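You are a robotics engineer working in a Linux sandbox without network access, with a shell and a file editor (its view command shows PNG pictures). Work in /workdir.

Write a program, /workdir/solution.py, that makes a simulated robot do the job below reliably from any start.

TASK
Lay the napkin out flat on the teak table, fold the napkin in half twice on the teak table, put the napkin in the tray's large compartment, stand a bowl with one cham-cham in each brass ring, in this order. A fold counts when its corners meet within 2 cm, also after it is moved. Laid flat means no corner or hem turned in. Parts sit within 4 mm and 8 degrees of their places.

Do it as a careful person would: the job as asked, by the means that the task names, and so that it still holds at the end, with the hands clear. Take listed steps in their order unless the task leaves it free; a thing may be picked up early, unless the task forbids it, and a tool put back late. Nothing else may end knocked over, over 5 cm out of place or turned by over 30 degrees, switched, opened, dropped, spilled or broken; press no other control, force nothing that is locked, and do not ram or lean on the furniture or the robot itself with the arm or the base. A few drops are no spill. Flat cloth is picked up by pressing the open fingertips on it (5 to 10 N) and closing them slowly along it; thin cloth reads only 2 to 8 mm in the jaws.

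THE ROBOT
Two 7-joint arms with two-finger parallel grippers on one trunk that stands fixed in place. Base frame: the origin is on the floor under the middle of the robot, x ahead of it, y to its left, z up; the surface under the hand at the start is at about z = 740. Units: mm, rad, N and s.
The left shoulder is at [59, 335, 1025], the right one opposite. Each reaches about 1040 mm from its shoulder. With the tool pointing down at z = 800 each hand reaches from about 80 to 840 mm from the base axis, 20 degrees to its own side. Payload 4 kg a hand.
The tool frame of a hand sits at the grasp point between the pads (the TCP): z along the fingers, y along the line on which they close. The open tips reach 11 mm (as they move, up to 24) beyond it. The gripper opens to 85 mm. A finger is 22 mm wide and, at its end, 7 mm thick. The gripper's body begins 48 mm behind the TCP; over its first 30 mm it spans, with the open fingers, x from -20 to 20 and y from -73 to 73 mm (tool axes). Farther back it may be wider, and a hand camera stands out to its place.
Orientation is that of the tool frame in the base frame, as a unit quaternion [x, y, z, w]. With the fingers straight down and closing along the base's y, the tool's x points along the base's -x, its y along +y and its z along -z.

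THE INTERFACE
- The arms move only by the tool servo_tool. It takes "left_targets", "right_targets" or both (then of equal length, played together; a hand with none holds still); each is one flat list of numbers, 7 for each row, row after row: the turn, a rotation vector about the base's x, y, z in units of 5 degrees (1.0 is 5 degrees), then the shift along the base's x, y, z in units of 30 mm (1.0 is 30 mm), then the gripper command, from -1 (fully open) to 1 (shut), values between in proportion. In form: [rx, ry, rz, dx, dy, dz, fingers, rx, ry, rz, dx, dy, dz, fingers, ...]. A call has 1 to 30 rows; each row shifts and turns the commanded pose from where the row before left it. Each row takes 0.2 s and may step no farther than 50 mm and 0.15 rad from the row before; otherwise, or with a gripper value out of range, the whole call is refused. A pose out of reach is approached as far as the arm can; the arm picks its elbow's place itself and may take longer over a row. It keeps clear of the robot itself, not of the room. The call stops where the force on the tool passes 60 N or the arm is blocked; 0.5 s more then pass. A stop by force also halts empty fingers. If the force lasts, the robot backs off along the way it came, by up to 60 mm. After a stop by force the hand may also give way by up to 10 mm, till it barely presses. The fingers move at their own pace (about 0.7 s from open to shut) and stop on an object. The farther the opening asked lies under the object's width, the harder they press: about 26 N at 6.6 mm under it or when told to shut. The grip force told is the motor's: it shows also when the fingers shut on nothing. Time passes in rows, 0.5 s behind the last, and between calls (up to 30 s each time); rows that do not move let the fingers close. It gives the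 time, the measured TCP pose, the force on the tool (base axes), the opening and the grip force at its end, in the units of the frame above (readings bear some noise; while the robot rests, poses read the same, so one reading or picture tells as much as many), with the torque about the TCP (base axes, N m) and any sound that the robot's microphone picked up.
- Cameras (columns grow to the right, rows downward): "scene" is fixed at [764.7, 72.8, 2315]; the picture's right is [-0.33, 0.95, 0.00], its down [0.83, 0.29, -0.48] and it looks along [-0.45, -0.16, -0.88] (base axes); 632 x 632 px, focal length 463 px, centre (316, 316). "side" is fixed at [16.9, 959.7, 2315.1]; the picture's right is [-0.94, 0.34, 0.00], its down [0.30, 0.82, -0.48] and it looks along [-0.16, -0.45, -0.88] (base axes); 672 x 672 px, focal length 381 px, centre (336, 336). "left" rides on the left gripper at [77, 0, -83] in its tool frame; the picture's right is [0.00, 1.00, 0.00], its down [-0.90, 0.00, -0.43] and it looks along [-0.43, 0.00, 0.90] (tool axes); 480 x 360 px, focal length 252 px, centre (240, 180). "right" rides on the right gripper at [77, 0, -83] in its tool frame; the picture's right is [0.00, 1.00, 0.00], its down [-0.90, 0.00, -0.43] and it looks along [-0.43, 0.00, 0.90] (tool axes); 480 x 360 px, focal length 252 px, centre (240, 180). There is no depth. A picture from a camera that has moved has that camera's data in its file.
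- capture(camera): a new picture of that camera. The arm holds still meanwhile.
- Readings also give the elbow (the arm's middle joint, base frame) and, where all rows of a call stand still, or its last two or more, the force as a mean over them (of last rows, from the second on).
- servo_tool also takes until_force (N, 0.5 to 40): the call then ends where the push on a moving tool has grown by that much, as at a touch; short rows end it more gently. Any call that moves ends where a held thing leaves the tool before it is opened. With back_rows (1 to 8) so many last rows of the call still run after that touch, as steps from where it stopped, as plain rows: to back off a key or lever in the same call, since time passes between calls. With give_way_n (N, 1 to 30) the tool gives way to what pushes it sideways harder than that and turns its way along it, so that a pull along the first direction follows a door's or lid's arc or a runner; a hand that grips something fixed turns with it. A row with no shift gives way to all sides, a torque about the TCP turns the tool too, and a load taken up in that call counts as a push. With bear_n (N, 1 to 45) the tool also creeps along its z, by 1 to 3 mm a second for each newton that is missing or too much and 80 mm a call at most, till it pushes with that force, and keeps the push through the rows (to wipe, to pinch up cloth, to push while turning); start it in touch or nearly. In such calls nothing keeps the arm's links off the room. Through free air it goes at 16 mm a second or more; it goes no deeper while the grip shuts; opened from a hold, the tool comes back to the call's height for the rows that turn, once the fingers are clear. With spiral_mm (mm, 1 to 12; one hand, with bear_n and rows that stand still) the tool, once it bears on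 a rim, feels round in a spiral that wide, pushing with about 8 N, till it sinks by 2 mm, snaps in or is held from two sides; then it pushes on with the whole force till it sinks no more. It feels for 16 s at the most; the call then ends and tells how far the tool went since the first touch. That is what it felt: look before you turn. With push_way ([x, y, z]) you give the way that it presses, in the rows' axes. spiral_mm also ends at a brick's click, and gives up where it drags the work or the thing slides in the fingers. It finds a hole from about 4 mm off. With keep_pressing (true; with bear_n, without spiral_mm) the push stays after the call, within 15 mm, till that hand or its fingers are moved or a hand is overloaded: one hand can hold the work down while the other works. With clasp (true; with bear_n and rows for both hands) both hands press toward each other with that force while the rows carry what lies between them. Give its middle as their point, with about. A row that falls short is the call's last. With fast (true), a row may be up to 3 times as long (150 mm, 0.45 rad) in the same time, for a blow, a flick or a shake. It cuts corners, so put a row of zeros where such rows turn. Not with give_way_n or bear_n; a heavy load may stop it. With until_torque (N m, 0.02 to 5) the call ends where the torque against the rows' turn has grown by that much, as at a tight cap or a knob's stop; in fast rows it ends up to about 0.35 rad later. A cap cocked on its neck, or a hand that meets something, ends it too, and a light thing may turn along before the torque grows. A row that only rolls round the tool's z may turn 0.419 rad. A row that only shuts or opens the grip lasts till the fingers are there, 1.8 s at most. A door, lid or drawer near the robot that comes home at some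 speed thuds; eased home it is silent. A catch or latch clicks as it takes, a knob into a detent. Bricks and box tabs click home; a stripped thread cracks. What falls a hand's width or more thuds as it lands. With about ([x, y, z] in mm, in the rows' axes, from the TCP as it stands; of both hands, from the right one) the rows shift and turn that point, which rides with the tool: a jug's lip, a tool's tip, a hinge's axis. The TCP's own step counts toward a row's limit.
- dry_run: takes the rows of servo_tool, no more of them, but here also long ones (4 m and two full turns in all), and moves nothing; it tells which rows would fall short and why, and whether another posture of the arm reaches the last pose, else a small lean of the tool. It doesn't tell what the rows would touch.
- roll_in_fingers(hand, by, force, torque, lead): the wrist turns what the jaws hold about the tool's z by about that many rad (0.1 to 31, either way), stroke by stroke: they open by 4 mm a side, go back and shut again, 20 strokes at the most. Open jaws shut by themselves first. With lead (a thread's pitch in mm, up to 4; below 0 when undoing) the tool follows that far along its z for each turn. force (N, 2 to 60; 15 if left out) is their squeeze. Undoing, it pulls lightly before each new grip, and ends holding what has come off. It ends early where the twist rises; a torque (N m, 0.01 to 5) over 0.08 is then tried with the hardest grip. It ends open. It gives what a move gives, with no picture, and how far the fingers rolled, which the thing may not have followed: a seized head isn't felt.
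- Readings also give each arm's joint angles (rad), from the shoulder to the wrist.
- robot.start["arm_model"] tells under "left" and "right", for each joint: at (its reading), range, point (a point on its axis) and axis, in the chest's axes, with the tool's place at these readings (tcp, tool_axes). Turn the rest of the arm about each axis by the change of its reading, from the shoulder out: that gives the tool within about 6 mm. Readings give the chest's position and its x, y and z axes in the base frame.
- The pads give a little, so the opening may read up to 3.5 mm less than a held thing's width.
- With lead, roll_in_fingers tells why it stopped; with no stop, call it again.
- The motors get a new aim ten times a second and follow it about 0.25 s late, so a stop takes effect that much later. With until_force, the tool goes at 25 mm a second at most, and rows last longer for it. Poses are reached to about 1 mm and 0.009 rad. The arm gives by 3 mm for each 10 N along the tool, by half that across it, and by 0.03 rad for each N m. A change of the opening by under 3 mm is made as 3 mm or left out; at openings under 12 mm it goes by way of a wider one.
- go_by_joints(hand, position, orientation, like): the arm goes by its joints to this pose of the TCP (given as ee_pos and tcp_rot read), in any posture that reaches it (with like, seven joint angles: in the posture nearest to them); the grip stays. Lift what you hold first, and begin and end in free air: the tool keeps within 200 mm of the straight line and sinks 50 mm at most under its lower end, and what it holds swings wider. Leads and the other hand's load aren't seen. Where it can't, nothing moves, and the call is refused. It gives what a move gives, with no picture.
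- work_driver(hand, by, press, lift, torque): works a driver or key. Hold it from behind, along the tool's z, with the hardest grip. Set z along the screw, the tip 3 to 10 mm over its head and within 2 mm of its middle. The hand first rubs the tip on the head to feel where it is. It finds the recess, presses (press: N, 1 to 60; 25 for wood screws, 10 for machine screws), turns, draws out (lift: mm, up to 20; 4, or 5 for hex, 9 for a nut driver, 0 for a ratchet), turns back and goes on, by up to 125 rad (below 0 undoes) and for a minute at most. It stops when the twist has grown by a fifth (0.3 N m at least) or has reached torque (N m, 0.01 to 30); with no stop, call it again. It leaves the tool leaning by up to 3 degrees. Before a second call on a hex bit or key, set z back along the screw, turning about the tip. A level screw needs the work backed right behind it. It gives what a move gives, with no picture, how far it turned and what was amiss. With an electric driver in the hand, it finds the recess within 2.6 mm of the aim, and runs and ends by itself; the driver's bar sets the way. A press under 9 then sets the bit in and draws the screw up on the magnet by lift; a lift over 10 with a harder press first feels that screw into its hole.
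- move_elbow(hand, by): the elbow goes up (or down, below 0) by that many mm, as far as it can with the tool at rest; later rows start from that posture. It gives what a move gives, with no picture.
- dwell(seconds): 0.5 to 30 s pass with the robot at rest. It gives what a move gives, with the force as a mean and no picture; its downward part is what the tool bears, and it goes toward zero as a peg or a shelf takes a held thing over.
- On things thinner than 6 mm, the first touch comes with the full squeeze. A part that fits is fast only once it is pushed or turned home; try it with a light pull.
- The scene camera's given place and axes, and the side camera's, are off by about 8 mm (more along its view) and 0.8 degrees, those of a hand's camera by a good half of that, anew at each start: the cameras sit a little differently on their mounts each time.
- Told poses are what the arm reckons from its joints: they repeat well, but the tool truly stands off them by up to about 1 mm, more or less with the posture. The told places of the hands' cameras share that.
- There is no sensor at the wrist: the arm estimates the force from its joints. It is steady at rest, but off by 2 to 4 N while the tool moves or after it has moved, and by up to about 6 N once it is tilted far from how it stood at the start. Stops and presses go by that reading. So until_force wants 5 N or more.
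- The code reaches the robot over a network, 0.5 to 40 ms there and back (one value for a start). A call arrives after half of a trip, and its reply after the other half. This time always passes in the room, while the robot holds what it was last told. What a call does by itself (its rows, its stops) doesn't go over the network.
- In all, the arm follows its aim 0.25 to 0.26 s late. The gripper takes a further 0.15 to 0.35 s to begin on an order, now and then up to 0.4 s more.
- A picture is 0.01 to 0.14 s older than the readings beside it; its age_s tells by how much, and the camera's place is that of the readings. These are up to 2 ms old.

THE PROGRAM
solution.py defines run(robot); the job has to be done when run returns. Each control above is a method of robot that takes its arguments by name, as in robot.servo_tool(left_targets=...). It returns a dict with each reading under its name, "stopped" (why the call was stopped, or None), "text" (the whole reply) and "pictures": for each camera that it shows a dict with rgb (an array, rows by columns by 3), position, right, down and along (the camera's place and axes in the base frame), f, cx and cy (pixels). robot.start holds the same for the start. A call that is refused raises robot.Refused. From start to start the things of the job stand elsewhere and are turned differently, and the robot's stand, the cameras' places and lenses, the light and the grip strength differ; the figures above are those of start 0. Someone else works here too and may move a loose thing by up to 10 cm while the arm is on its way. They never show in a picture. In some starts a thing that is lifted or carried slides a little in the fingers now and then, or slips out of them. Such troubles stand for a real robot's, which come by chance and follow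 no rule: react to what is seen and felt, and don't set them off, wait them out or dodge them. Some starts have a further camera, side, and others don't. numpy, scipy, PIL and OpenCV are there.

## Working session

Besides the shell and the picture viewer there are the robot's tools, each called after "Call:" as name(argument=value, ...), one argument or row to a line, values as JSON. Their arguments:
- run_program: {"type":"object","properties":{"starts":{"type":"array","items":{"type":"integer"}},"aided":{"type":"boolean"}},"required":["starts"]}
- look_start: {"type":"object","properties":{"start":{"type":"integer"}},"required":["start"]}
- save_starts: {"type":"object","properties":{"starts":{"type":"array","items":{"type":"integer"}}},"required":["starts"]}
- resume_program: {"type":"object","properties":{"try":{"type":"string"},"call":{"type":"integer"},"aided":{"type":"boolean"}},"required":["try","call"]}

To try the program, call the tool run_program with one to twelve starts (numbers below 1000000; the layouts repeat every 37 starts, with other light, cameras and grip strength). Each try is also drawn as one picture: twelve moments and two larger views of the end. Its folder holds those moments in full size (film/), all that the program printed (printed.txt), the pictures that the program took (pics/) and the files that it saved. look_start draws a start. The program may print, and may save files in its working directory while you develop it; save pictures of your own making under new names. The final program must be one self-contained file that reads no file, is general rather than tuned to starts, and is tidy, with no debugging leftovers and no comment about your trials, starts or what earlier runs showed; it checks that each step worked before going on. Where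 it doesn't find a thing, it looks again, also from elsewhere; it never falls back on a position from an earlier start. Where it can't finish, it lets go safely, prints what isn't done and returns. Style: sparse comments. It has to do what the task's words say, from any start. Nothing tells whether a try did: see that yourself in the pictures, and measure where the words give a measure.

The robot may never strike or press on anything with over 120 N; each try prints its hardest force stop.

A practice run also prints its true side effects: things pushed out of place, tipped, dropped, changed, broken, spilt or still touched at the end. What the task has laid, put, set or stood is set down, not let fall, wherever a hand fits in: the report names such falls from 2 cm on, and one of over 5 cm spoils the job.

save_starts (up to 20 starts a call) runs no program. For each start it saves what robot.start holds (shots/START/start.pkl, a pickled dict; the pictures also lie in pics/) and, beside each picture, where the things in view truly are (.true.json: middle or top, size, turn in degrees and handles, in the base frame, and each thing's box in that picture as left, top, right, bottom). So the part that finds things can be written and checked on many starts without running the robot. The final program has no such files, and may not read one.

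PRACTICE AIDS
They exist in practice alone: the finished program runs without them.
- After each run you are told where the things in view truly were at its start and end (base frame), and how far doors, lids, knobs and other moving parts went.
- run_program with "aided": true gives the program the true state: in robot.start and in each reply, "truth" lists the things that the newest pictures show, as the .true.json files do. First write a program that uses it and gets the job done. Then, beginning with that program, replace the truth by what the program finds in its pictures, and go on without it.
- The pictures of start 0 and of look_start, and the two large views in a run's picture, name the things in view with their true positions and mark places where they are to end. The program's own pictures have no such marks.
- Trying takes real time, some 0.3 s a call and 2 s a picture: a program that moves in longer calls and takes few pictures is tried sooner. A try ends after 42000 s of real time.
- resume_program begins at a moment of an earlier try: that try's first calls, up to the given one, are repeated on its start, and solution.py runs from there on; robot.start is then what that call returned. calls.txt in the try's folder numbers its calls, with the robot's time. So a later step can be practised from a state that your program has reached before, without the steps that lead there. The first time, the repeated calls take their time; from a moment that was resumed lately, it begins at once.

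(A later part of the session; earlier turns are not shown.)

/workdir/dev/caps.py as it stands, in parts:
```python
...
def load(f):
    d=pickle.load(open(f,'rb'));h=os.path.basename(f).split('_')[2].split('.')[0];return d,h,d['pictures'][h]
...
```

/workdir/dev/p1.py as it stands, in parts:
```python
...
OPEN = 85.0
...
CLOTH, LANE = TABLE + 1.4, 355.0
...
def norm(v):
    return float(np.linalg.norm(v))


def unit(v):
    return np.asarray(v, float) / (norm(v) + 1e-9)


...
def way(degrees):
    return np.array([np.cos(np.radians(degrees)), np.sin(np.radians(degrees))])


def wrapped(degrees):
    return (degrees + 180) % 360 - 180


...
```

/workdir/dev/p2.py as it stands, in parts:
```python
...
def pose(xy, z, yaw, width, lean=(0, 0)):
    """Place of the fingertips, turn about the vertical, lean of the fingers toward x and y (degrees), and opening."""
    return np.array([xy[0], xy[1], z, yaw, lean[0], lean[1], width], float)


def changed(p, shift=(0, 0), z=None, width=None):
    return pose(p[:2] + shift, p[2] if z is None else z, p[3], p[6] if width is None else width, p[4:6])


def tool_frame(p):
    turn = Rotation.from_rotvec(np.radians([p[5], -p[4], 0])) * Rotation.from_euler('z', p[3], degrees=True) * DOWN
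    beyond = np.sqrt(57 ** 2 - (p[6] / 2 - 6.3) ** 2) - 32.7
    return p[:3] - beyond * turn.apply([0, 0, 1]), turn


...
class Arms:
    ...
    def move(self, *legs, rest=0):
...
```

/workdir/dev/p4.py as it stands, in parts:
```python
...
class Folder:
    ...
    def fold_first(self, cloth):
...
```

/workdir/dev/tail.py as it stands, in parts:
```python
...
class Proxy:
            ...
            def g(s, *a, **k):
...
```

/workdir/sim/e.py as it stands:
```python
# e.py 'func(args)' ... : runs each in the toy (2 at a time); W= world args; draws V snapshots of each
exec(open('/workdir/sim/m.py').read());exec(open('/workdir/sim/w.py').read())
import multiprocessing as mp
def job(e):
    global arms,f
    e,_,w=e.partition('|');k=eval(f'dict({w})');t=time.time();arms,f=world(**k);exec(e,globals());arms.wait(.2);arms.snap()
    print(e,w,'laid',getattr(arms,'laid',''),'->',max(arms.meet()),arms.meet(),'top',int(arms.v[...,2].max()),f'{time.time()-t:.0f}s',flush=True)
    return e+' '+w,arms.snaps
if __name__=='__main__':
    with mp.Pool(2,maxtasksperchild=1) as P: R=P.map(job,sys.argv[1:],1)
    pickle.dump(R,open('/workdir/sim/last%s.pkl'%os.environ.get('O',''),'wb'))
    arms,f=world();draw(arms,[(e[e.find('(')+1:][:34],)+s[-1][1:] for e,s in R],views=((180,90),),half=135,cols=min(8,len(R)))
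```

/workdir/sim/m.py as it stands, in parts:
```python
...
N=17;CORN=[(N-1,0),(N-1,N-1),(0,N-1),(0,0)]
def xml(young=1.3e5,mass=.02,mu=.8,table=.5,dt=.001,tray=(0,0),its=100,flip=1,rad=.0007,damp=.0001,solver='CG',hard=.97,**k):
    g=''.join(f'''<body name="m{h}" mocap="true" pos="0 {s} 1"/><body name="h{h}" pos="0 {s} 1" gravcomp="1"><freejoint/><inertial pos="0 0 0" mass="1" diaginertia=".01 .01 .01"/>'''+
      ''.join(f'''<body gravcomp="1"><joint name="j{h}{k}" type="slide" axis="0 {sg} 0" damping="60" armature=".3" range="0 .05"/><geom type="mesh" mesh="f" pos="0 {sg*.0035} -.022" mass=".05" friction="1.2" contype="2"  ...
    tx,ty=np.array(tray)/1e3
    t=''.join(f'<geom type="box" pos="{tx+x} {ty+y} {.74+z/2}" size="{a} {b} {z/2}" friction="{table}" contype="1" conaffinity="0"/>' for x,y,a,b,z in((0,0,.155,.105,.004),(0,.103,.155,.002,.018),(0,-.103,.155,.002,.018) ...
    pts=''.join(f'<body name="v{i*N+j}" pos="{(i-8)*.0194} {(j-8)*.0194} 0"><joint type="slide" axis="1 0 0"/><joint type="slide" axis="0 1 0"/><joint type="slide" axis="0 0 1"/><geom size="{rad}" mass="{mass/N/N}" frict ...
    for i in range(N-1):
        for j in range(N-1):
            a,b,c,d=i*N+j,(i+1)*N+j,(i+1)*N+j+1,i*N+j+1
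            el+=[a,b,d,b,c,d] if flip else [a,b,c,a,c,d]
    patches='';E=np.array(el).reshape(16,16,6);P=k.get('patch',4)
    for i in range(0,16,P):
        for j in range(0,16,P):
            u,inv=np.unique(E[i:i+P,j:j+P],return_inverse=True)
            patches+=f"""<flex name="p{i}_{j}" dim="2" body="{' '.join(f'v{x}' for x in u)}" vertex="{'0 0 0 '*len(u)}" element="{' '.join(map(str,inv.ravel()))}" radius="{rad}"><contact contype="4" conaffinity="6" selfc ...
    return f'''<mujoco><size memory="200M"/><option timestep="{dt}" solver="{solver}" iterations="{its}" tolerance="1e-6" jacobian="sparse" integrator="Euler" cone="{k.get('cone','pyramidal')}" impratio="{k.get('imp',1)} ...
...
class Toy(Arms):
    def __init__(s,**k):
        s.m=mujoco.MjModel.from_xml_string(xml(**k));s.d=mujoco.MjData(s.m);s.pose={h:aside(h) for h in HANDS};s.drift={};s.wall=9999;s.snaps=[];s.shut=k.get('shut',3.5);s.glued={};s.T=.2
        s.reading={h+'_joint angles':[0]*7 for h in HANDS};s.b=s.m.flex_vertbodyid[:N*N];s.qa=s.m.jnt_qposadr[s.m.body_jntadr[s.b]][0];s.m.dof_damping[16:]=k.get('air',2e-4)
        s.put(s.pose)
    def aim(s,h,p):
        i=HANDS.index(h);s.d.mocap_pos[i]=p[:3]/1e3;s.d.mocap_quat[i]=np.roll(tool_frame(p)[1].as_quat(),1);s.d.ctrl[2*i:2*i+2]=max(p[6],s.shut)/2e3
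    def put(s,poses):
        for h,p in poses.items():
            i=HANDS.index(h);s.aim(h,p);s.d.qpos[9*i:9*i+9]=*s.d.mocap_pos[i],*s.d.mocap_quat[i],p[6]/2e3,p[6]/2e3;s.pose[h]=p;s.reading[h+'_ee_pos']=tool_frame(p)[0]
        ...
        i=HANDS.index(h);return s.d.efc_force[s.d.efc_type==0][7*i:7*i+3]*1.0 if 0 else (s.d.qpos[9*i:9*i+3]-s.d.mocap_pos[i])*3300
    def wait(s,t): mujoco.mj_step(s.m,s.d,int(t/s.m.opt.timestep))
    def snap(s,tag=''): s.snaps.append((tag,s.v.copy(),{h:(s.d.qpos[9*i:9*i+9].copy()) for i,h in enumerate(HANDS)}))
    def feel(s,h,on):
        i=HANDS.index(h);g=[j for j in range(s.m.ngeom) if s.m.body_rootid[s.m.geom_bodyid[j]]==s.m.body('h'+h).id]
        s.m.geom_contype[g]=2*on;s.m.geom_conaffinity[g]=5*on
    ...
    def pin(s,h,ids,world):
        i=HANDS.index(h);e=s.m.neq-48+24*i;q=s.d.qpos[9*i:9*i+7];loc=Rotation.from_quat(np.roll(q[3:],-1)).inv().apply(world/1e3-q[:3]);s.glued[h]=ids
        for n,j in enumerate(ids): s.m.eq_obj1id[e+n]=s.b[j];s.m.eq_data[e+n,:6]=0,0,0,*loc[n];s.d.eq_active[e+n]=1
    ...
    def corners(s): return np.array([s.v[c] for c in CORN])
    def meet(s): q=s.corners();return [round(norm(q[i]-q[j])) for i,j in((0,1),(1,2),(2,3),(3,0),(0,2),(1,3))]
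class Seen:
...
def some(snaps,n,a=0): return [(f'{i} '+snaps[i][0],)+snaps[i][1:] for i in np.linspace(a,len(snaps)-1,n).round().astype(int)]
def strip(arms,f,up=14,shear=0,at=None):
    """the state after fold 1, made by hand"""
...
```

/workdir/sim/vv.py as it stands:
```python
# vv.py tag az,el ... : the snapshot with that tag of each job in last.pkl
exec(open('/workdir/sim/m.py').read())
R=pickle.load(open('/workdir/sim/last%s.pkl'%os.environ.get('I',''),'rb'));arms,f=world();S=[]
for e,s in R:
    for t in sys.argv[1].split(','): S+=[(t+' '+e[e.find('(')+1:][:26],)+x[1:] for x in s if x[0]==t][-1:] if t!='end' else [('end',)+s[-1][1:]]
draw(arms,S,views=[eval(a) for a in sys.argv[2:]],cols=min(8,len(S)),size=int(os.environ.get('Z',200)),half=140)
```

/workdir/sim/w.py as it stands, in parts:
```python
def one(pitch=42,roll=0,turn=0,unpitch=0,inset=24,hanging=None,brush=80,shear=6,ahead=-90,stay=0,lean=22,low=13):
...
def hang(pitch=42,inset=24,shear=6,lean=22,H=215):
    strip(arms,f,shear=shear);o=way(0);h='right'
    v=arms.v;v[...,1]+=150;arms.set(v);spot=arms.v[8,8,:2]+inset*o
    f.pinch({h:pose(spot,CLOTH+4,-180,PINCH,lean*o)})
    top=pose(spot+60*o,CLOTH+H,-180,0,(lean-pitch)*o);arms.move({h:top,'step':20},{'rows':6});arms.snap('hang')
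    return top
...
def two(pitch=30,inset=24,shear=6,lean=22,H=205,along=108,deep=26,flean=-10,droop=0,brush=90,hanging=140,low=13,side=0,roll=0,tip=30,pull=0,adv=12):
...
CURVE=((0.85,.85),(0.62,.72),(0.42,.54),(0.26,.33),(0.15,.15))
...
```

View /workdir/dev/t.png

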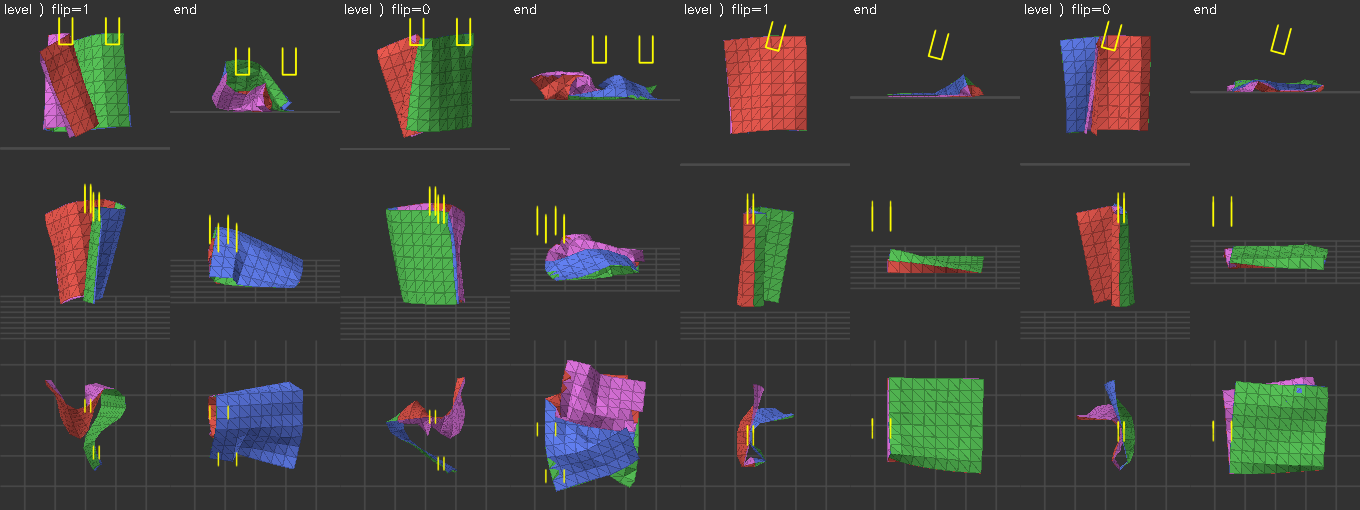

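```bash
cd /workdir
cat >> sim/w.py <<'E'
def w1(pitch=25,pitch1=62,inset=24,shear=6,lean=28,H=205,s=120,deep=22,off=22,brush=90,low=13,L=175,ahead=-90,drop=0,tip=30):
    top=hang(pitch,inset,shear,lean,H);o=way(0);n=way(ahead)
    def both(xy,z,p,w=(0,0)):
        c,sn=np.cos(np.radians(p)),np.sin(np.radians(p));r,u=np.array([c,0,-sn]),np.array([sn,0,c]);t=np.array([*xy,CLOTH+z]);q=t+(deep-inset)*r+(19-s)*u
        return {'right':pose(t,t[2],-180,w[0],(lean-p)*o),'left':pose(q,q[2],0,w[1],(90-p-off)*o)}
    far=both(top[:2],H,pitch,(0,OPEN))['left'];fz=tool_frame(far)[1].apply([0,0,1])
    up=far.copy();up[:3]-=70*fz;arms.put({'left':up});arms.feel('left',1)
    arms.move({'left':far,'step':25});arms.snap('open');arms.move({'left':changed(far,width=6.5),'rows':7},{});arms.snap('grip')
    v=arms.v.reshape(-1,3);loc=tool_frame(far)[1].inv().apply(v-far[:3]);ids=np.flatnonzero((abs(loc[:,0])<19)&(abs(loc[:,1])<8)&(loc[:,2]<10)&(loc[:,2]>-44))[:24]
    if os.environ.get('V'): print('  tips',*[(divmod(int(j),N),loc[j].round().astype(int).tolist()) for j in ids if j//N==8])
    arms.pin('left',ids,v[ids]);arms.feel('left',0);arms.pose['left']=changed(far,width=0)
    xy=top[:2];arms.move(*(both(xy,H,p) for p in np.linspace(pitch,pitch1,4)[1:]),{'rows':3});arms.snap('level')
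    L=H-(arms.v[...,2].min()-CLOTH);dz=H+CLOTH-arms.pose['left'][2];l=L-dz;end=xy+(.85*l+15+brush)*n
    arms.move(both(xy,L+14,pitch1),*(dict(both(end-(k*l+15)*n,dz+z*l,pitch1),step=22) for k,z in CURVE),dict(both(end-15*n,dz+low,pitch1),step=14));arms.snap('laid')
    arms.laid=max(arms.meet());fin=both(end,dz+low,pitch1,(0,24));m=fin['left']
    arms.move(dict(fin,rows=2),{},{'right':changed(fin['right'],(tip-12)*n,CLOTH+low+.6*dz),'left':changed(m,tip*n),'step':12})
    c=changed(fin['right'],(.55*dz+5)*n,CLOTH+low+4)
    arms.move({'right':c,'left':changed(m,tip*n+(-30,0),CLOTH+60),'step':12},{'right':changed(c,12*n,width=24),'rows':2},{},{'right':changed(c,43*n,width=24),'step':12},{'right':changed(c,43*n,CLOTH+60,24)})
E
V=1 python3 sim/e.py 'w1()|flip=1' 'w1()|flip=0' 'w1(pitch1=88)|flip=1' 'w1(pitch1=88)|flip=0' 2>&1 | tail -12|cut -c1-300; Z=170 python3 sim/vv.py level,end 90,0 180,10 180,90
```

```text
  tips ((8, 2), [8, -2, -22]) ((8, 3), [-10, -1, -29]) ((8, 13), [-9, 3, -27]) ((8, 14), [9, 2, -19])
w1() flip=0 laid 24 -> 51 [48, 32, 20, 4, 17, 51] top 763 102s
  tips ((8, 2), [9, -2, -19]) ((8, 3), [-9, -3, -27]) ((8, 13), [-10, 2, -29]) ((8, 14), [8, 2, -22])
w1() flip=1 laid 9 -> 33 [28, 30, 3, 5, 4, 33] top 767 106s
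  tips ((8, 2), [8, -2, -22]) ((8, 3), [-10, -1, -29]) ((8, 13), [-9, 3, -27]) ((8, 14), [9, 2, -19])
w1(pitch1=88) flip=0 laid 24 -> 40 [37, 24, 16, 4, 14, 40] top 763 113s
  tips ((8, 2), [9, -2, -19]) ((8, 3), [-9, -3, -27]) ((8, 13), [-10, 2, -29]) ((8, 14), [8, 2, -22])
w1(pitch1=88) flip=1 laid 17 -> 22 [17, 22, 2, 6, 6, 22] top 769 119s
```

View /workdir/dev/t.png

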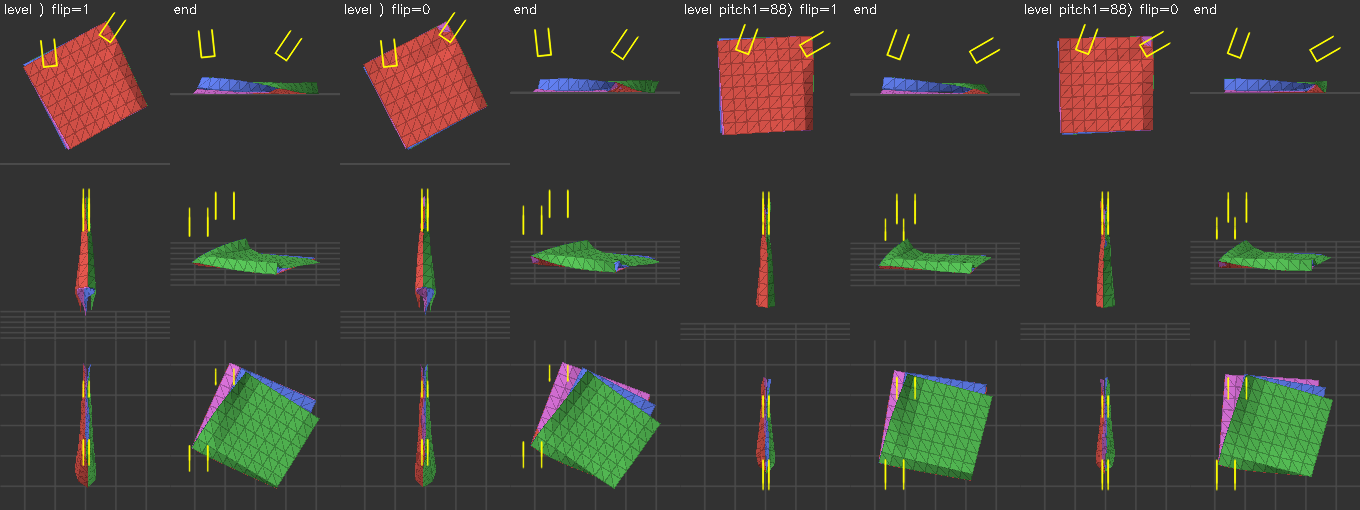

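```bash
cd /workdir; cat > sim/sec.py <<'E'
# sec.py idx n from j : sections (mesh columns 8+-j) seen along x
exec(open('/workdir/sim/m.py').read());R=pickle.load(open('/workdir/sim/last%s.pkl'%os.environ.get('I',''),'rb'));rows=[]
for i in sys.argv[1].split(','):
    s=R[int(i)][1];a=int(sys.argv[3]);a=a if a>=0 else len(s)+a;ims=[]
    for tag,v,hands in some(s,int(sys.argv[2]),a):
        im=np.full((200,330,3),30,'u1');y0=v[...,1].min()-35;px=lambda p:np.round(16*np.stack([(p[...,1]-y0)*1.5,195-(p[...,2]-740)*1.5],-1)).astype('i');j=int(sys.argv[4])
        for line,c in(((v[:9,8-j],(235,90,80)),(v[8:,8-j],(255,200,0)),(v[:9,8+j],(100,160,255)),(v[8:,8+j],(90,220,90))) if len(sys.argv)<6 else ((v[8-j],(235,90,80)),(v[8+j],(90,220,90)))): cv2.polylines(im,[px(line)],0,c,1,cv2.LINE_AA,4)
        for h,q in hands.items():
            Rr=Rotation.from_quat(np.roll(q[3:7],-1))
            for sg in(1,-1): cv2.polylines(im,[px(q[:3]*1e3+Rr.apply([(0,sg*(q[7]*1e3+y),z) for y,z in((0,-44),(0,0),(7,0),(7,-44))]))],0,(255,255,255) if h=='left' else (110,110,110),1,cv2.LINE_AA,4)
        K=np.array([v[c] for c in CORN]);cv2.putText(im,tag+' %d'%max(norm(a-b) for a in K for b in K),(3,13),0,.42,(255,255,255),1);ims.append(im)
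    rows+=[np.hstack(ims[k:k+4]) for k in range(0,len(ims),4)]
cv2.imwrite('/workdir/dev/t.png',np.vstack(rows)[...,::-1])
E
python3 sim/sec.py 2 16 -34 6
```

```text
(no output)
```

View /workdir/dev/t.png

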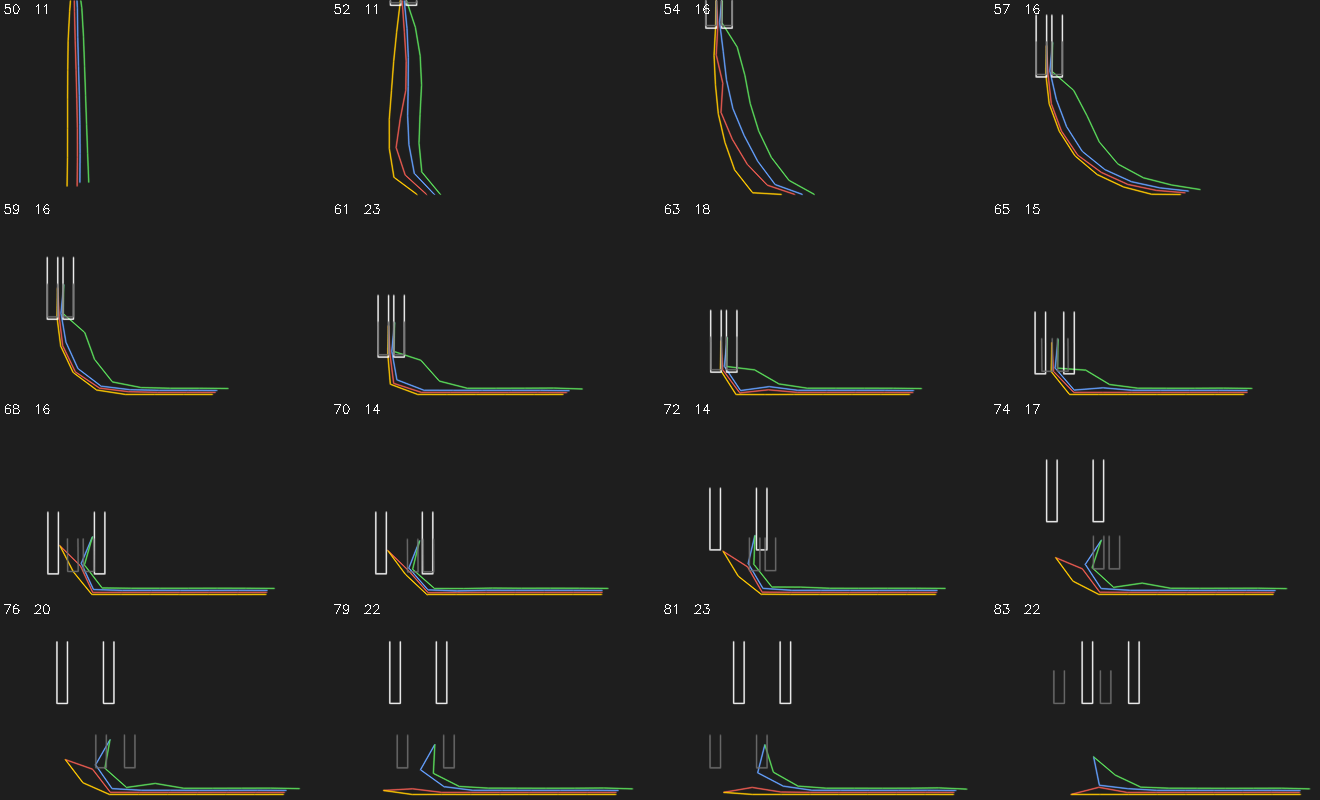

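```bash
cd /workdir; python3 - <<'E'
import glob,pickle,re,numpy as np
for pat in ('spread','first','second','stow'):
    out=[]
    for f in sorted(glob.glob('runs/05[68]*/cloth_*.pkl')):
        d=pickle.load(open(f,'rb'))
        if d['truth'] and re.search(pat,d['after']): out.append(int(d['truth'][0]['top_z']-740))
    print(pat,out)
print(d['truth'])
E
cat >> sim/w.py <<'E'
def st(up=14):
    strip(arms,f,up=up,shear=0);arms.wait(1);print(arms.v[5:12,4,::2]-(arms.v[0,4,0],740),np.ptp(arms.v[...,0]))
E
python3 sim/e.py 'st()|young=1.3e5' 'st()|young=6e4' 'st(3)|young=6e4' 'st(3)|young=3e4' | tr -s ' \n' ' ' | sed 's/s \[\[/\n/g'; ls runs/058_start584/film runs/058_start584 | head -70 | tr '\n' ' '
```

```text
spread [21, 11, 17, 19, 27, 25, 12, 15, 9, 15, 8, 6, 8, 23, 8, 8, 15, 16, 8, 26, 12, 7, 16, 19, 22, 13, 6, 6, 11]
first [16, 16, 17, 16, 16, 16, 19, 16, 16, 15]
second [29, 31, 26, 35, 21, 42, 25, 29, 29, 22]
stow [21, 24, 31, 29, 42, 24, 31, 21, 21]
[{'name': 'napkin', 'centre': [631.0, -393.0, 747.0], 'corners': [[555.0, -315.0, 761.0], [553.0, -470.0, 761.0], [704.0, -477.0, 755.0], [707.0, -315.0, 745.0]], 'top_z': 761.0, 'own_corners': [[705.0, -323.0, 745.0], [706.0, -323.0, 750.0], [707.0, -315.0, 745.0], [691.0, -313.0, 745.0]], 'lies_open': 0.26}]
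[[ -97. 0.7] [-116.4 0.7] [-135.8 0.7] [-155.2 0.7] [-136. 3.3] [-116.6 2.1] [ -97.2 2.1]] 155.2200361787538 st() young=6e4 laid -> 310 [310, 1, 310, 1, 310, 310] top 743 18
 -97. 0.7] [-116.4 0.7] [-135.8 0.7] [-155.2 0.7] [-136. 3.3] [-116.6 2.1] [ -97.2 2.1]] 155.2250949976318 st() young=1.3e5 laid -> 310 [310, 1, 310, 1, 310, 310] top 743 19
 -97.00015945 0.69855193] [-116.40039047 0.69862868] [-135.80018466 0.69840035] [-155.19821865 0.69909143] [-135.97763657 3.33634667] [-116.61637556 2.09499863] [ -97.21498404 2.09447525]] 155.24030335801473 st(3) young=3e4 laid -> 310 [310, 1, 310, 1, 310, 310] top 743 16
 -97.00027876 0.69854514] [-116.40011065 0.69862148] [-135.79990054 0.69852815] [-155.19552838 0.69928633] [-135.97639942 3.3288616 ] [-116.61481984 2.09512412] [ -97.21340106 2.09409497]] 155.23739446105867 st(3) young=6e4 laid -> 310 [310, 1, 310, 1, 310, 310] top 743 18s runs/058_start584: calls.txt cap_000_left_survey.pkl cap_001_right_survey.pkl cap_002_left_survey.pkl cap_003_right_survey.pkl cap_004_left_look_at_napkin.pkl cap_005_right_look_at_napkin.pkl cap_006_left_look_at_napkin.pkl cap_007_right_look_at_napkin.pkl cap_008_left_centred.pkl cap_009_right_centred.pkl cap_010_left_look_at_napkin.pkl cap_011_right_look_at_napkin.pkl cap_012_left_centred.pkl cap_013_left_look_at_napkin.pkl cap_014_right_look_at_napkin.pkl cap_015_left_look_at_napkin.pkl cap_016_right_look_at_napkin.pkl cap_017_left_survey.pkl cap_018_right_survey.pkl cap_019_left_survey.pkl cap_020_right_survey.pkl cap_021_left_find_bowl.pkl cap_022_left_find_loose_sweet.pkl cap_023_left_find_loose_sweet.pkl cap_024_left_fill.pkl cap_025_left_find_bowl.pkl cap_026_left_find_bowl.pkl cap_027_left_find_loose_sweet.pkl cap_028_left_find_loose_sweet.pkl cap_029_left_fill.pkl cap_030_left_find_bowl.pkl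 cap_031_right_find_places.pkl cap_032_left_find_bowl.pkl cap_033_left_move_bowl.pkl cap_034_left_find_bowl.pkl cap_035_right_find_bowl.pkl cap_036_right_move_bowl.pkl cap_037_right_move_bowl.pkl cap_038_right_find_bowl.pkl cap_039_right_find_bowl.pkl cap_040_right_move_bowl.pkl cap_041_right_move_bowl.pkl cap_042_right_find_bowl.pkl cap_043_right_find_bowl.pkl cap_044_right_find_bowl.pkl cloth_01.pkl cloth_02.pkl cloth_03.pkl cloth_04.pkl cloth_05.pkl cloth_06.pkl film film.png log.txt pics printed.txt solution.py state_14_spread.pkl state_36_fold_first.pkl state_51_fold_second.pkl state_68_stow.pkl state_83_serve.pkl  runs/058_start584/film: 00_0s.png 01_18s.png 02_34s.png 03_56s.png 
```

```bash
cd /workdir; cat >> sim/w.py <<'E'
def f1():
    arms.wait(.1);f.fold_first(Seen(arms));arms.wait(.5);K=arms.corners()
    print('  z',arms.v[6:11,::4,2].T.round().astype(int).__sub__(740).tolist(),'d',K[0]-K[3],K[1]-K[2],'w',np.ptp(arms.v[...,0]).round(),flush=True)
E
timeout 560 python3 sim/e.py 'f1()|young=1.3e5' 'f1()|young=2.5e5' 'f1()|young=5e5' 'f1()|young=1e6' 'st()|young=2.5e5' 'st()|young=5e5' | tr -s ' ' | cut -c1-220
```

```text
 z [[1, 1, 1, 3, 2], [1, 1, 1, 3, 2], [1, 1, 1, 3, 2], [1, 1, 1, 3, 2], [1, 1, 1, 3, 2]] d [-0.2 0.1 1.4] [-0.2 0.1 1.4] w 157.0
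f1() young=2.5e5 laid -> 310 [310, 1, 310, 1, 310, 310] top 743 44s
 z [[1, 1, 1, 3, 2], [1, 1, 1, 3, 2], [1, 1, 1, 3, 2], [1, 1, 1, 3, 2], [1, 1, 1, 3, 2]] d [-0.2 0.2 1.4] [-0.2 0.1 1.4] w 157.0
f1() young=1.3e5 laid -> 311 [310, 1, 310, 1, 310, 311] top 743 47s
 z [[1, 1, 1, 3, 2], [1, 1, 1, 3, 2], [1, 1, 1, 3, 2], [1, 1, 1, 3, 2], [1, 1, 1, 2, 2]] d [-0.13445526 -0.04410329 1.35195963] [-0.11240555 -0.07030836 1.35673689] w 156.0
f1() young=1e6 laid -> 310 [310, 1, 310, 1, 310, 310] top 743 42s
 z [[1, 1, 1, 3, 2], [1, 1, 1, 3, 2], [1, 1, 1, 3, 2], [1, 1, 1, 3, 2], [1, 1, 1, 3, 2]] d [-0.21792257 -0.13484521 1.3612837 ] [-0.10353623 -0.16420147 1.35586487] w 156.0
f1() young=5e5 laid -> 311 [310, 1, 310, 1, 311, 310] top 743 48s
[[ -96.99781514 0.69828174]
 [-116.39652062 0.69882562]
 [-135.79470331 0.69798877]
 [-155.1736948 0.6994603 ]
 [-135.96632462 3.30676686]
 [-116.6026952 2.09701936]
 [ -97.20200651 2.09381336]] 155.2374829065514
st() young=2.5e5 laid -> 311 [310, 1, 310, 1, 311, 310] top 743 18s
[[ -96.99610142 0.69820349]
 [-116.39399175 0.69915354]
 [-135.79164935 0.69763958]
 [-155.15105231 0.69904488]
 [-135.95441032 3.21413128]
 [-116.58826329 2.09916841]
 [ -97.18898676 2.09346947]] 155.22812401189185
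st() young=5e5 laid -> 311 [310, 1, 310, 1, 311, 310] top 743 16s
```

```bash
cd /workdir; python3 - <<'E'
s=open('sim/m.py').read()
s=s.replace("        s.put(s.pose)\n","""        s.put(s.pose);s.kd,s.ks,s.kx=k.get('kd',0),k.get('ks',0),k.get('kx',0);el=s.m.flex_elem.reshape(-1,3)[:512];E={}
        for t in el:
            for a in range(3): E.setdefault(tuple(sorted((t[a],t[a-1]))),[]).append(t[a-2])
        s.H=np.array([(*e,*o) for e,o in E.items() if len(o)==2]);I=np.arange(N*N).reshape(N,N);s.rest=s.m.body_pos[s.b].copy()
        s.S=np.r_[np.c_[I[2:].ravel(),I[:-2].ravel()],np.c_[I[:,2:].ravel(),I[:,:-2].ravel()]] if not s.kx else s.H[:,2:];s.L=np.linalg.norm(s.rest[s.S[:,0]]-s.rest[s.S[:,1]],axis=1)
    def bend(s):
        x=s.d.qpos[s.qa:].reshape(-1,3)+s.rest;F=np.zeros((N*N,3))
        def add(i,g):
            for c in range(3): F[:,c]+=np.bincount(i,g[:,c],N*N)
        if s.kd:
            a,b,c,d=(x[i] for i in s.H.T);e=b-a;l=np.linalg.norm(e,axis=1)[:,None];n1,n2=np.cross(e,c-a),np.cross(d-a,e);A1,A2=(n1*n1).sum(1)[:,None],(n2*n2).sum(1)[:,None]
            th=np.arctan2((np.cross(n1,n2)*e/l).sum(1),(n1*n2).sum(1))[:,None];gc,gd=-l*n1/A1,-l*n2/A2;tc,td=((c-a)*e).sum(1)[:,None]/l**2,((d-a)*e).sum(1)[:,None]/l**2;M=-s.kd*th*(l/.0194)**2
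            add(s.H.T.ravel(),np.vstack([M*g for g in(-(1-tc)*gc-(1-td)*gd,-tc*gc-td*gd,gc,gd)]))
        if s.ks or s.kx:
            e=x[s.S[:,0]]-x[s.S[:,1]];l=np.linalg.norm(e,axis=1)+1e-6;g=((s.ks or s.kx)*(s.L-l)/l)[:,None]*e;add(s.S.T.ravel(),np.vstack([g,-g]))
        s.d.qfrc_applied[16:]=F.ravel()
""",1)
s=s.replace("def wait(s,t): mujoco.mj_step(s.m,s.d,int(t/s.m.opt.timestep))","""def wait(s,t):
        for _ in range(int(t/s.m.opt.timestep)):
            if s.kd or s.ks or s.kx: s.bend()
            mujoco.mj_step(s.m,s.d)""")
s=s.replace("def xml(young=1.3e5,","def xml(young=1e2,")
open('sim/m.py','w').write(s)
E
timeout 570 python3 sim/e.py 'f1()|kd=3e-6' 'f1()|kd=1e-5' 'f1()|kd=3e-5' 'f1()|ks=.1' 'f1()|ks=.5' 'f1()|kx=.5'  | tr -s ' ' | cut -c1-220
```

```text
 z [[1, 1, 12, 10, 4], [1, 1, 12, 10, 4], [1, 1, 12, 10, 4], [1, 1, 12, 10, 3], [1, 1, 12, 6, 2]] d [2.9 0.4 1.4] [2.2 0.4 1.3] w 154.0
f1() kd=1e-5 laid -> 311 [310, 3, 310, 3, 310, 311] top 752 38s
 z [[1, 1, 1, 3, 2], [1, 1, 1, 3, 2], [1, 1, 1, 3, 2], [1, 1, 1, 3, 2], [1, 1, 1, 3, 2]] d [-0.1 0.3 1.3] [-0.3 0.3 1.4] w 157.0
f1() kd=3e-6 laid -> 311 [310, 1, 310, 1, 310, 311] top 743 44s
 z [[1, 1, 15, 21, 14], [1, 1, 16, 22, 14], [1, 1, 17, 22, 14], [1, 1, 17, 22, 13], [1, 1, 17, 19, 8]] d [ 2.88321705 -0.96451732 1.35002839] [ 4.59838473 -0.88958728 1.27126303] w 153.0
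f1() kd=3e-5 laid -> 312 [311, 5, 310, 3, 312, 309] top 762 32s
 z [[1, 1, 19, 19, 2], [1, 1, 19, 19, 2], [1, 1, 19, 19, 2], [1, 1, 19, 19, 2], [1, 1, 19, 19, 2]] d [4.31834714 0.48636701 1.34983134] [3.37225758 0.41653056 1.32050946] w 146.0
f1() ks=.1 laid -> 311 [310, 4, 310, 5, 310, 311] top 759 35s
 z [[1, 1, 18, 30, 23], [1, 1, 18, 30, 23], [1, 1, 18, 30, 22], [1, 1, 19, 30, 22], [1, 1, 19, 30, 22]] d [-2.20132064 -0.7502964 1.36085348] [-0.06913492 -0.90254664 1.35478283] w 144.0
f1() ks=.5 laid -> 311 [310, 2, 311, 3, 311, 310] top 770 28s
 z [[1, 1, 18, 27, 17], [1, 1, 19, 27, 17], [1, 1, 19, 27, 17], [1, 1, 19, 27, 16], [1, 1, 19, 25, 10]] d [ 1.37390706 -2.00194652 1.34824097] [ 4.42285519 -2.06848986 1.31313014] w 149.0
f1() kx=.5 laid -> 313 [310, 5, 311, 3, 313, 308] top 767 28s
```

```bash
cd /workdir; python3 - <<'E'
import glob,pickle,re,numpy as np
for r in sorted(glob.glob('runs/058*')+glob.glob('runs/048*')):
    prev=None
    for f in sorted(glob.glob(r+'/cloth_*.pkl')):
        d=pickle.load(open(f,'rb'))
        if d['truth'] and 'first' in d['after'] and prev:
            K=np.array(prev['truth'][0]['own_corners']);n=lambda i,j:round(np.linalg.norm(K[i]-K[j]))
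            Q=np.array(d['truth'][0]['own_corners']);pr=sorted([(np.linalg.norm(Q[i]-Q[j]),i,j) for i in range(4) for j in range(i)])[:2]
            far=[i for i in range(4) if K[i,0]>K[:,0].mean()]
            print(r[-3:],'sides',n(0,1),n(1,2),n(2,3),n(3,0),'diag02',n(0,2),'13',n(1,3),'z',(K[:,2]-740).astype(int),'top-bottom',*[f"{a}{b}{(Q[a]-Q[b]).astype(int)[:2]}" for a,b in [((i,j) if i in far else (j,i)) for _,i,j in sorted(pr,key=lambda t:Q[t[1],1])]]);break
        prev=d
E
```

```text
522 sides 306 309 311 313 diag02 444 13 432 z [1 1 1 1] top-bottom 03[ 5 -5] 12[  4 -11]
523 sides 317 298 311 309 diag02 442 13 430 z [ 2  1  1 18] top-bottom 21[-12 -21] 30[  4 -26]
526 sides 314 308 314 313 diag02 446 13 437 z [1 1 1 1] top-bottom 10[-1 11] 23[2 6]
528 sides 314 303 307 316 diag02 443 13 434 z [1 1 7 1] top-bottom 10[0 9] 23[4 1]
531 sides 304 314 314 310 diag02 448 13 430 z [1 1 1 1] top-bottom 03[ 3 -9] 12[  6 -14]
532 sides 306 314 314 314 diag02 449 13 433 z [1 1 1 1] top-bottom 03[ 5 -6] 12[  6 -14]
535 sides 312 308 308 317 diag02 444 13 436 z [1 1 1 1] top-bottom 10[-3  8] 23[-1  0]
538 sides 305 309 304 314 diag02 443 13 429 z [1 1 1 1] top-bottom 03[ 5 -2] 12[  2 -10]
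539 sides 314 305 315 314 diag02 447 13 436 z [1 1 1 1] top-bottom 10[2 9] 23[8 3]
544 sides 315 317 296 304 diag02 447 13 423 z [ 1  1  1 15] top-bottom 21[ 5 -2] 30[ -9 -21]
557 sides 312 310 311 309 diag02 441 13 438 z [1 3 1 1] top-bottom 21[ 8 -3] 30[15 -3]
558 sides 307 314 314 302 diag02 444 13 431 z [1 1 1 1] top-bottom 03[ 5 -1] 12[ 2 -8]
562 sides 304 313 315 314 diag02 449 13 431 z [1 1 1 1] top-bottom 03[ 5 -6] 12[  4 -13]
564 sides 317 308 298 310 diag02 443 13 429 z [1 3 5 1] top-bottom 10[2 6] 23[5 5]
566 sides 306 311 315 312 diag02 448 13 431 z [1 2 1 1] top-bottom 03[ 8 -5] 12[  3 -10]
567 sides 314 307 308 314 diag02 447 13 432 z [1 1 1 1] top-bottom 10[ 4 11] 23[7 7]
580 sides 314 314 312 306 diag02 445 13 436 z [1 1 1 4] top-bottom 32[8 4] 01[3 4]
582 sides 306 310 311 315 diag02 448 13 431 z [1 1 1 1] top-bottom 03[ 3 -9] 12[  5 -12]
584 sides 306 311 312 314 diag02 446 13 433 z [1 2 1 1] top-bottom 03[ 4 -7] 12[ 2 -7]
585 sides 304 312 314 306 diag02 446 13 428 z [8 2 1 1] top-bottom 03[10 -2] 12[ 1 -9]
```

```bash
cd /workdir
sed -i "s/k.get('kd',0)/k.get('kd',1.6e-5)/" sim/m.py
python3 - <<'E'
s=open('sim/w.py').read()
s=s.replace("ahead=-90,drop=0,tip=30):","ahead=-90,drop=0,tip=30,roll=0):")
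s=s.replace("def both(xy,z,p,w=(0,0)):","def both(xy,z,p,w=(0,0),k=0):")
s=s.replace("""{'right':pose(t,t[2],-180,w[0],(lean-p)*o),'left':pose(q,q[2],0,w[1],(90-p-off)*o)}""","""{'right':rolled(pose(t,t[2],-180,w[0],(lean-p)*o),k*roll,n),'left':rolled(pose(q,q[2],0,w[1],(90-p-off)*o),k*roll,n)}""")
s=s.replace("dz+z*l,pitch1),step=22)","dz+z*l,pitch1,k=min(1,1.25-z/.7)*(z<.85)),step=22)").replace("both(end-15*n,dz+low,pitch1)","both(end-15*n,dz+low,pitch1,k=1)").replace("pitch1,(0,24));","pitch1,(0,24),1);")
s+='''def rolled(p,a,n):
    R=Rotation.from_rotvec(np.radians(a)*np.array([-n[1],n[0],0]))*tool_frame(p)[1];fz=R.apply([0,0,1]);q=pose(p,p[2],0,p[6],np.degrees(np.arccos(-fz[2]))*unit(fz[:2]))
    q[3]=p[3]+wrapped(np.degrees((R*tool_frame(q)[1].inv()).as_rotvec()@-fz)-p[3]);return q
'''
open('sim/w.py','w').write(s)
import itertools
J=[f'one(pitch={p},roll={r})|flip={f}' for p in(15,28,42) for r in(0,50) for f in(0,1)]+[f'two(roll={r})|flip={f}' for r in(0,50) for f in(0,1)]+[f'w1(pitch1={p},roll={r})|flip={f}' for p in(62,85) for r in(0,50) for f in(0,1)]
open('sim/jobs1','w').write('\n'.join(J)+'\n')
E
cat > sim/go.sh <<'E'
#!/bin/bash
# go.sh n : runs sim/jobs$n
cd /workdir; mapfile -t J < sim/jobs$1; O=s$1 python3 sim/e.py "${J[@]}" > sim/out$1 2>&1; grep -v '^  ' sim/out$1 | sort
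E
chmod +x sim/go.sh; python3 -c "
import numpy as np
from scipy.spatial.transform import Rotation as R
n=np.array([0,-1]);print(R.from_rotvec(np.radians(50)*np.array([-n[1],n[0],0])).apply([0,0,-1]))"; sim/go.sh 1
```

```text
[ 0.          0.76604444 -0.64278761]
Still running in the background as job /tmp/bash_jobs.1000/9b1fbe9a7f6a (pid 16232).
```

```bash
cd /workdir; grep -n -A200 '> serve' runs/058_start556/log.txt | grep -v '#[0-9]* servo\|cap_' | sed -n 1,75p | cut -c1-230
```

```text
140:> serve
141- > survey
148- = table [ 391.3 -464.2  971.3  490.8] tray [ 431.8 -398.2  736.3 -192.7] plate [718.3 267.8] bowls [503.8 272.3] [478.3 395.3] napkin [586.6   4.5]
149- = TRUE {'teal tray': [[583.0, -300.0]], 'sweets plate': [[717.0, 268.0]], 'steel katori bowl': [[475.0, 394.0], [500.0, 271.0]]}
150- > fill 0
151-  > find_bowl left 0
154-  = bowl [501.  270.2] 0 rings TRUE [[475.0, 394.0, 754.0], [500.0, 271.0, 754.0]]
155-  > find_loose_sweet
161-  = ('left', array([707.8, 293. ]), np.int64(18))
172-  > find_bowl left 0
176-  = bowl [501.3 271.3] 1 rings TRUE [[475.0, 394.0, 754.0], [500.0, 271.0, 754.0]]
177- > fill 1
178-  > find_bowl left 1
181-  = bowl [475.5 393.2] 0 rings TRUE [[475.0, 394.0, 754.0], [500.0, 271.0, 754.0]]
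182-  > find_loose_sweet
187-  = ('left', array([727. , 240.8]), np.int64(18))
197-  > find_bowl left 1
201-  = bowl [476.6 393.7] 1 rings TRUE [[475.0, 394.0, 754.0], [500.0, 271.0, 754.0]]
202- > find_places
205- > stand 1 0
206-  > move_bowl left 1 [456.3 150.8]
207-   > find_bowl left 1 165.0
210-   = bowl [476.6 395.1] 1 rings [ 480.  -346.8] [ 480.  -247.8] TRUE [[475.0, 394.0, 754.0], [500.0, 271.0, 754.0]]
219-   > find_bowl left 1 165.0
223-   = bowl [461.2 151.5] 1 rings [ 480.  -346.8] [ 480.  -247.8] TRUE [[461.0, 150.0, 755.0], [500.0, 271.0, 754.0]]
224-  > move_bowl right 1 [ 480.  -346.8] 0
225-   > find_bowl right 1 -165.0
228-   = bowl [463.3 152.2] 1 rings [ 480.  -346.8] [ 480.  -247.8] TRUE [[461.0, 150.0, 755.0], [500.0, 271.0, 754.0]]
239-   > find_bowl right 1 -165.0
243-   = bowl [ 485.5 -348.8] 1 rings [ 482.  -348.8] [ 480.  -247.8] TRUE [[484.0, -349.0, 759.0], [500.0, 271.0, 754.0]]
244-  > move_bowl right 1 [ 482.  -348.8] 0
245-   > find_bowl right 1 -165.0
248-   = bowl [ 486.2 -348.8] 1 rings [ 482.  -348.8] [ 480.  -247.8] TRUE [[484.0, -349.0, 759.0], [500.0, 271.0, 754.0]]
259-   > find_bowl right 1 -165.0
263-   = bowl [ 486.2 -348.1] 1 rings [ 482.  -348.8] [ 480.  -247.8] TRUE [[484.0, -349.0, 759.0], [500.0, 271.0, 754.0]]
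264-  > move_bowl right 1 [ 482.  -348.8] 0
265-   > find_bowl right 1 -165.0
268-   = bowl [ 486.2 -348.1] 1 rings [ 482.  -348.8] [ 480.  -247.8] TRUE [[484.0, -349.0, 759.0], [500.0, 271.0, 754.0]]
279-   > find_bowl right 1 -165.0
283-   = bowl [ 486.2 -348.1] 1 rings [ 482.  -348.8] [ 480.  -247.8] TRUE [[484.0, -348.0, 759.0], [500.0, 271.0, 754.0]]
284-  TROUBLE a bowl does not sit in its ring
285- TROUBLE a bowl does not sit in its ring
286-> put_back
287-> let_go
288:> serve
289- > survey
308-  TROUBLE a bowl cannot be found
309- TROUBLE a bowl cannot be found
310-> put_back
311-> let_go
312:> serve
313- > survey
332-  TROUBLE a bowl cannot be found
333- TROUBLE a bowl cannot be found
334-> put_back
335-> let_go
336:> serve
337- > survey
356-  TROUBLE a bowl cannot be found
357- TROUBLE a bowl cannot be found
358-> put_back
359-> let_go
360:> serve
361- > survey
380-  TROUBLE a bowl cannot be found
381- TROUBLE a bowl cannot be found
382-> put_back
383-> let_go
384:> serve
385- > survey
404-  TROUBLE a bowl cannot be found
405- TROUBLE a bowl cannot be found
406-> put_back
407-> let_go
408:> serve
```

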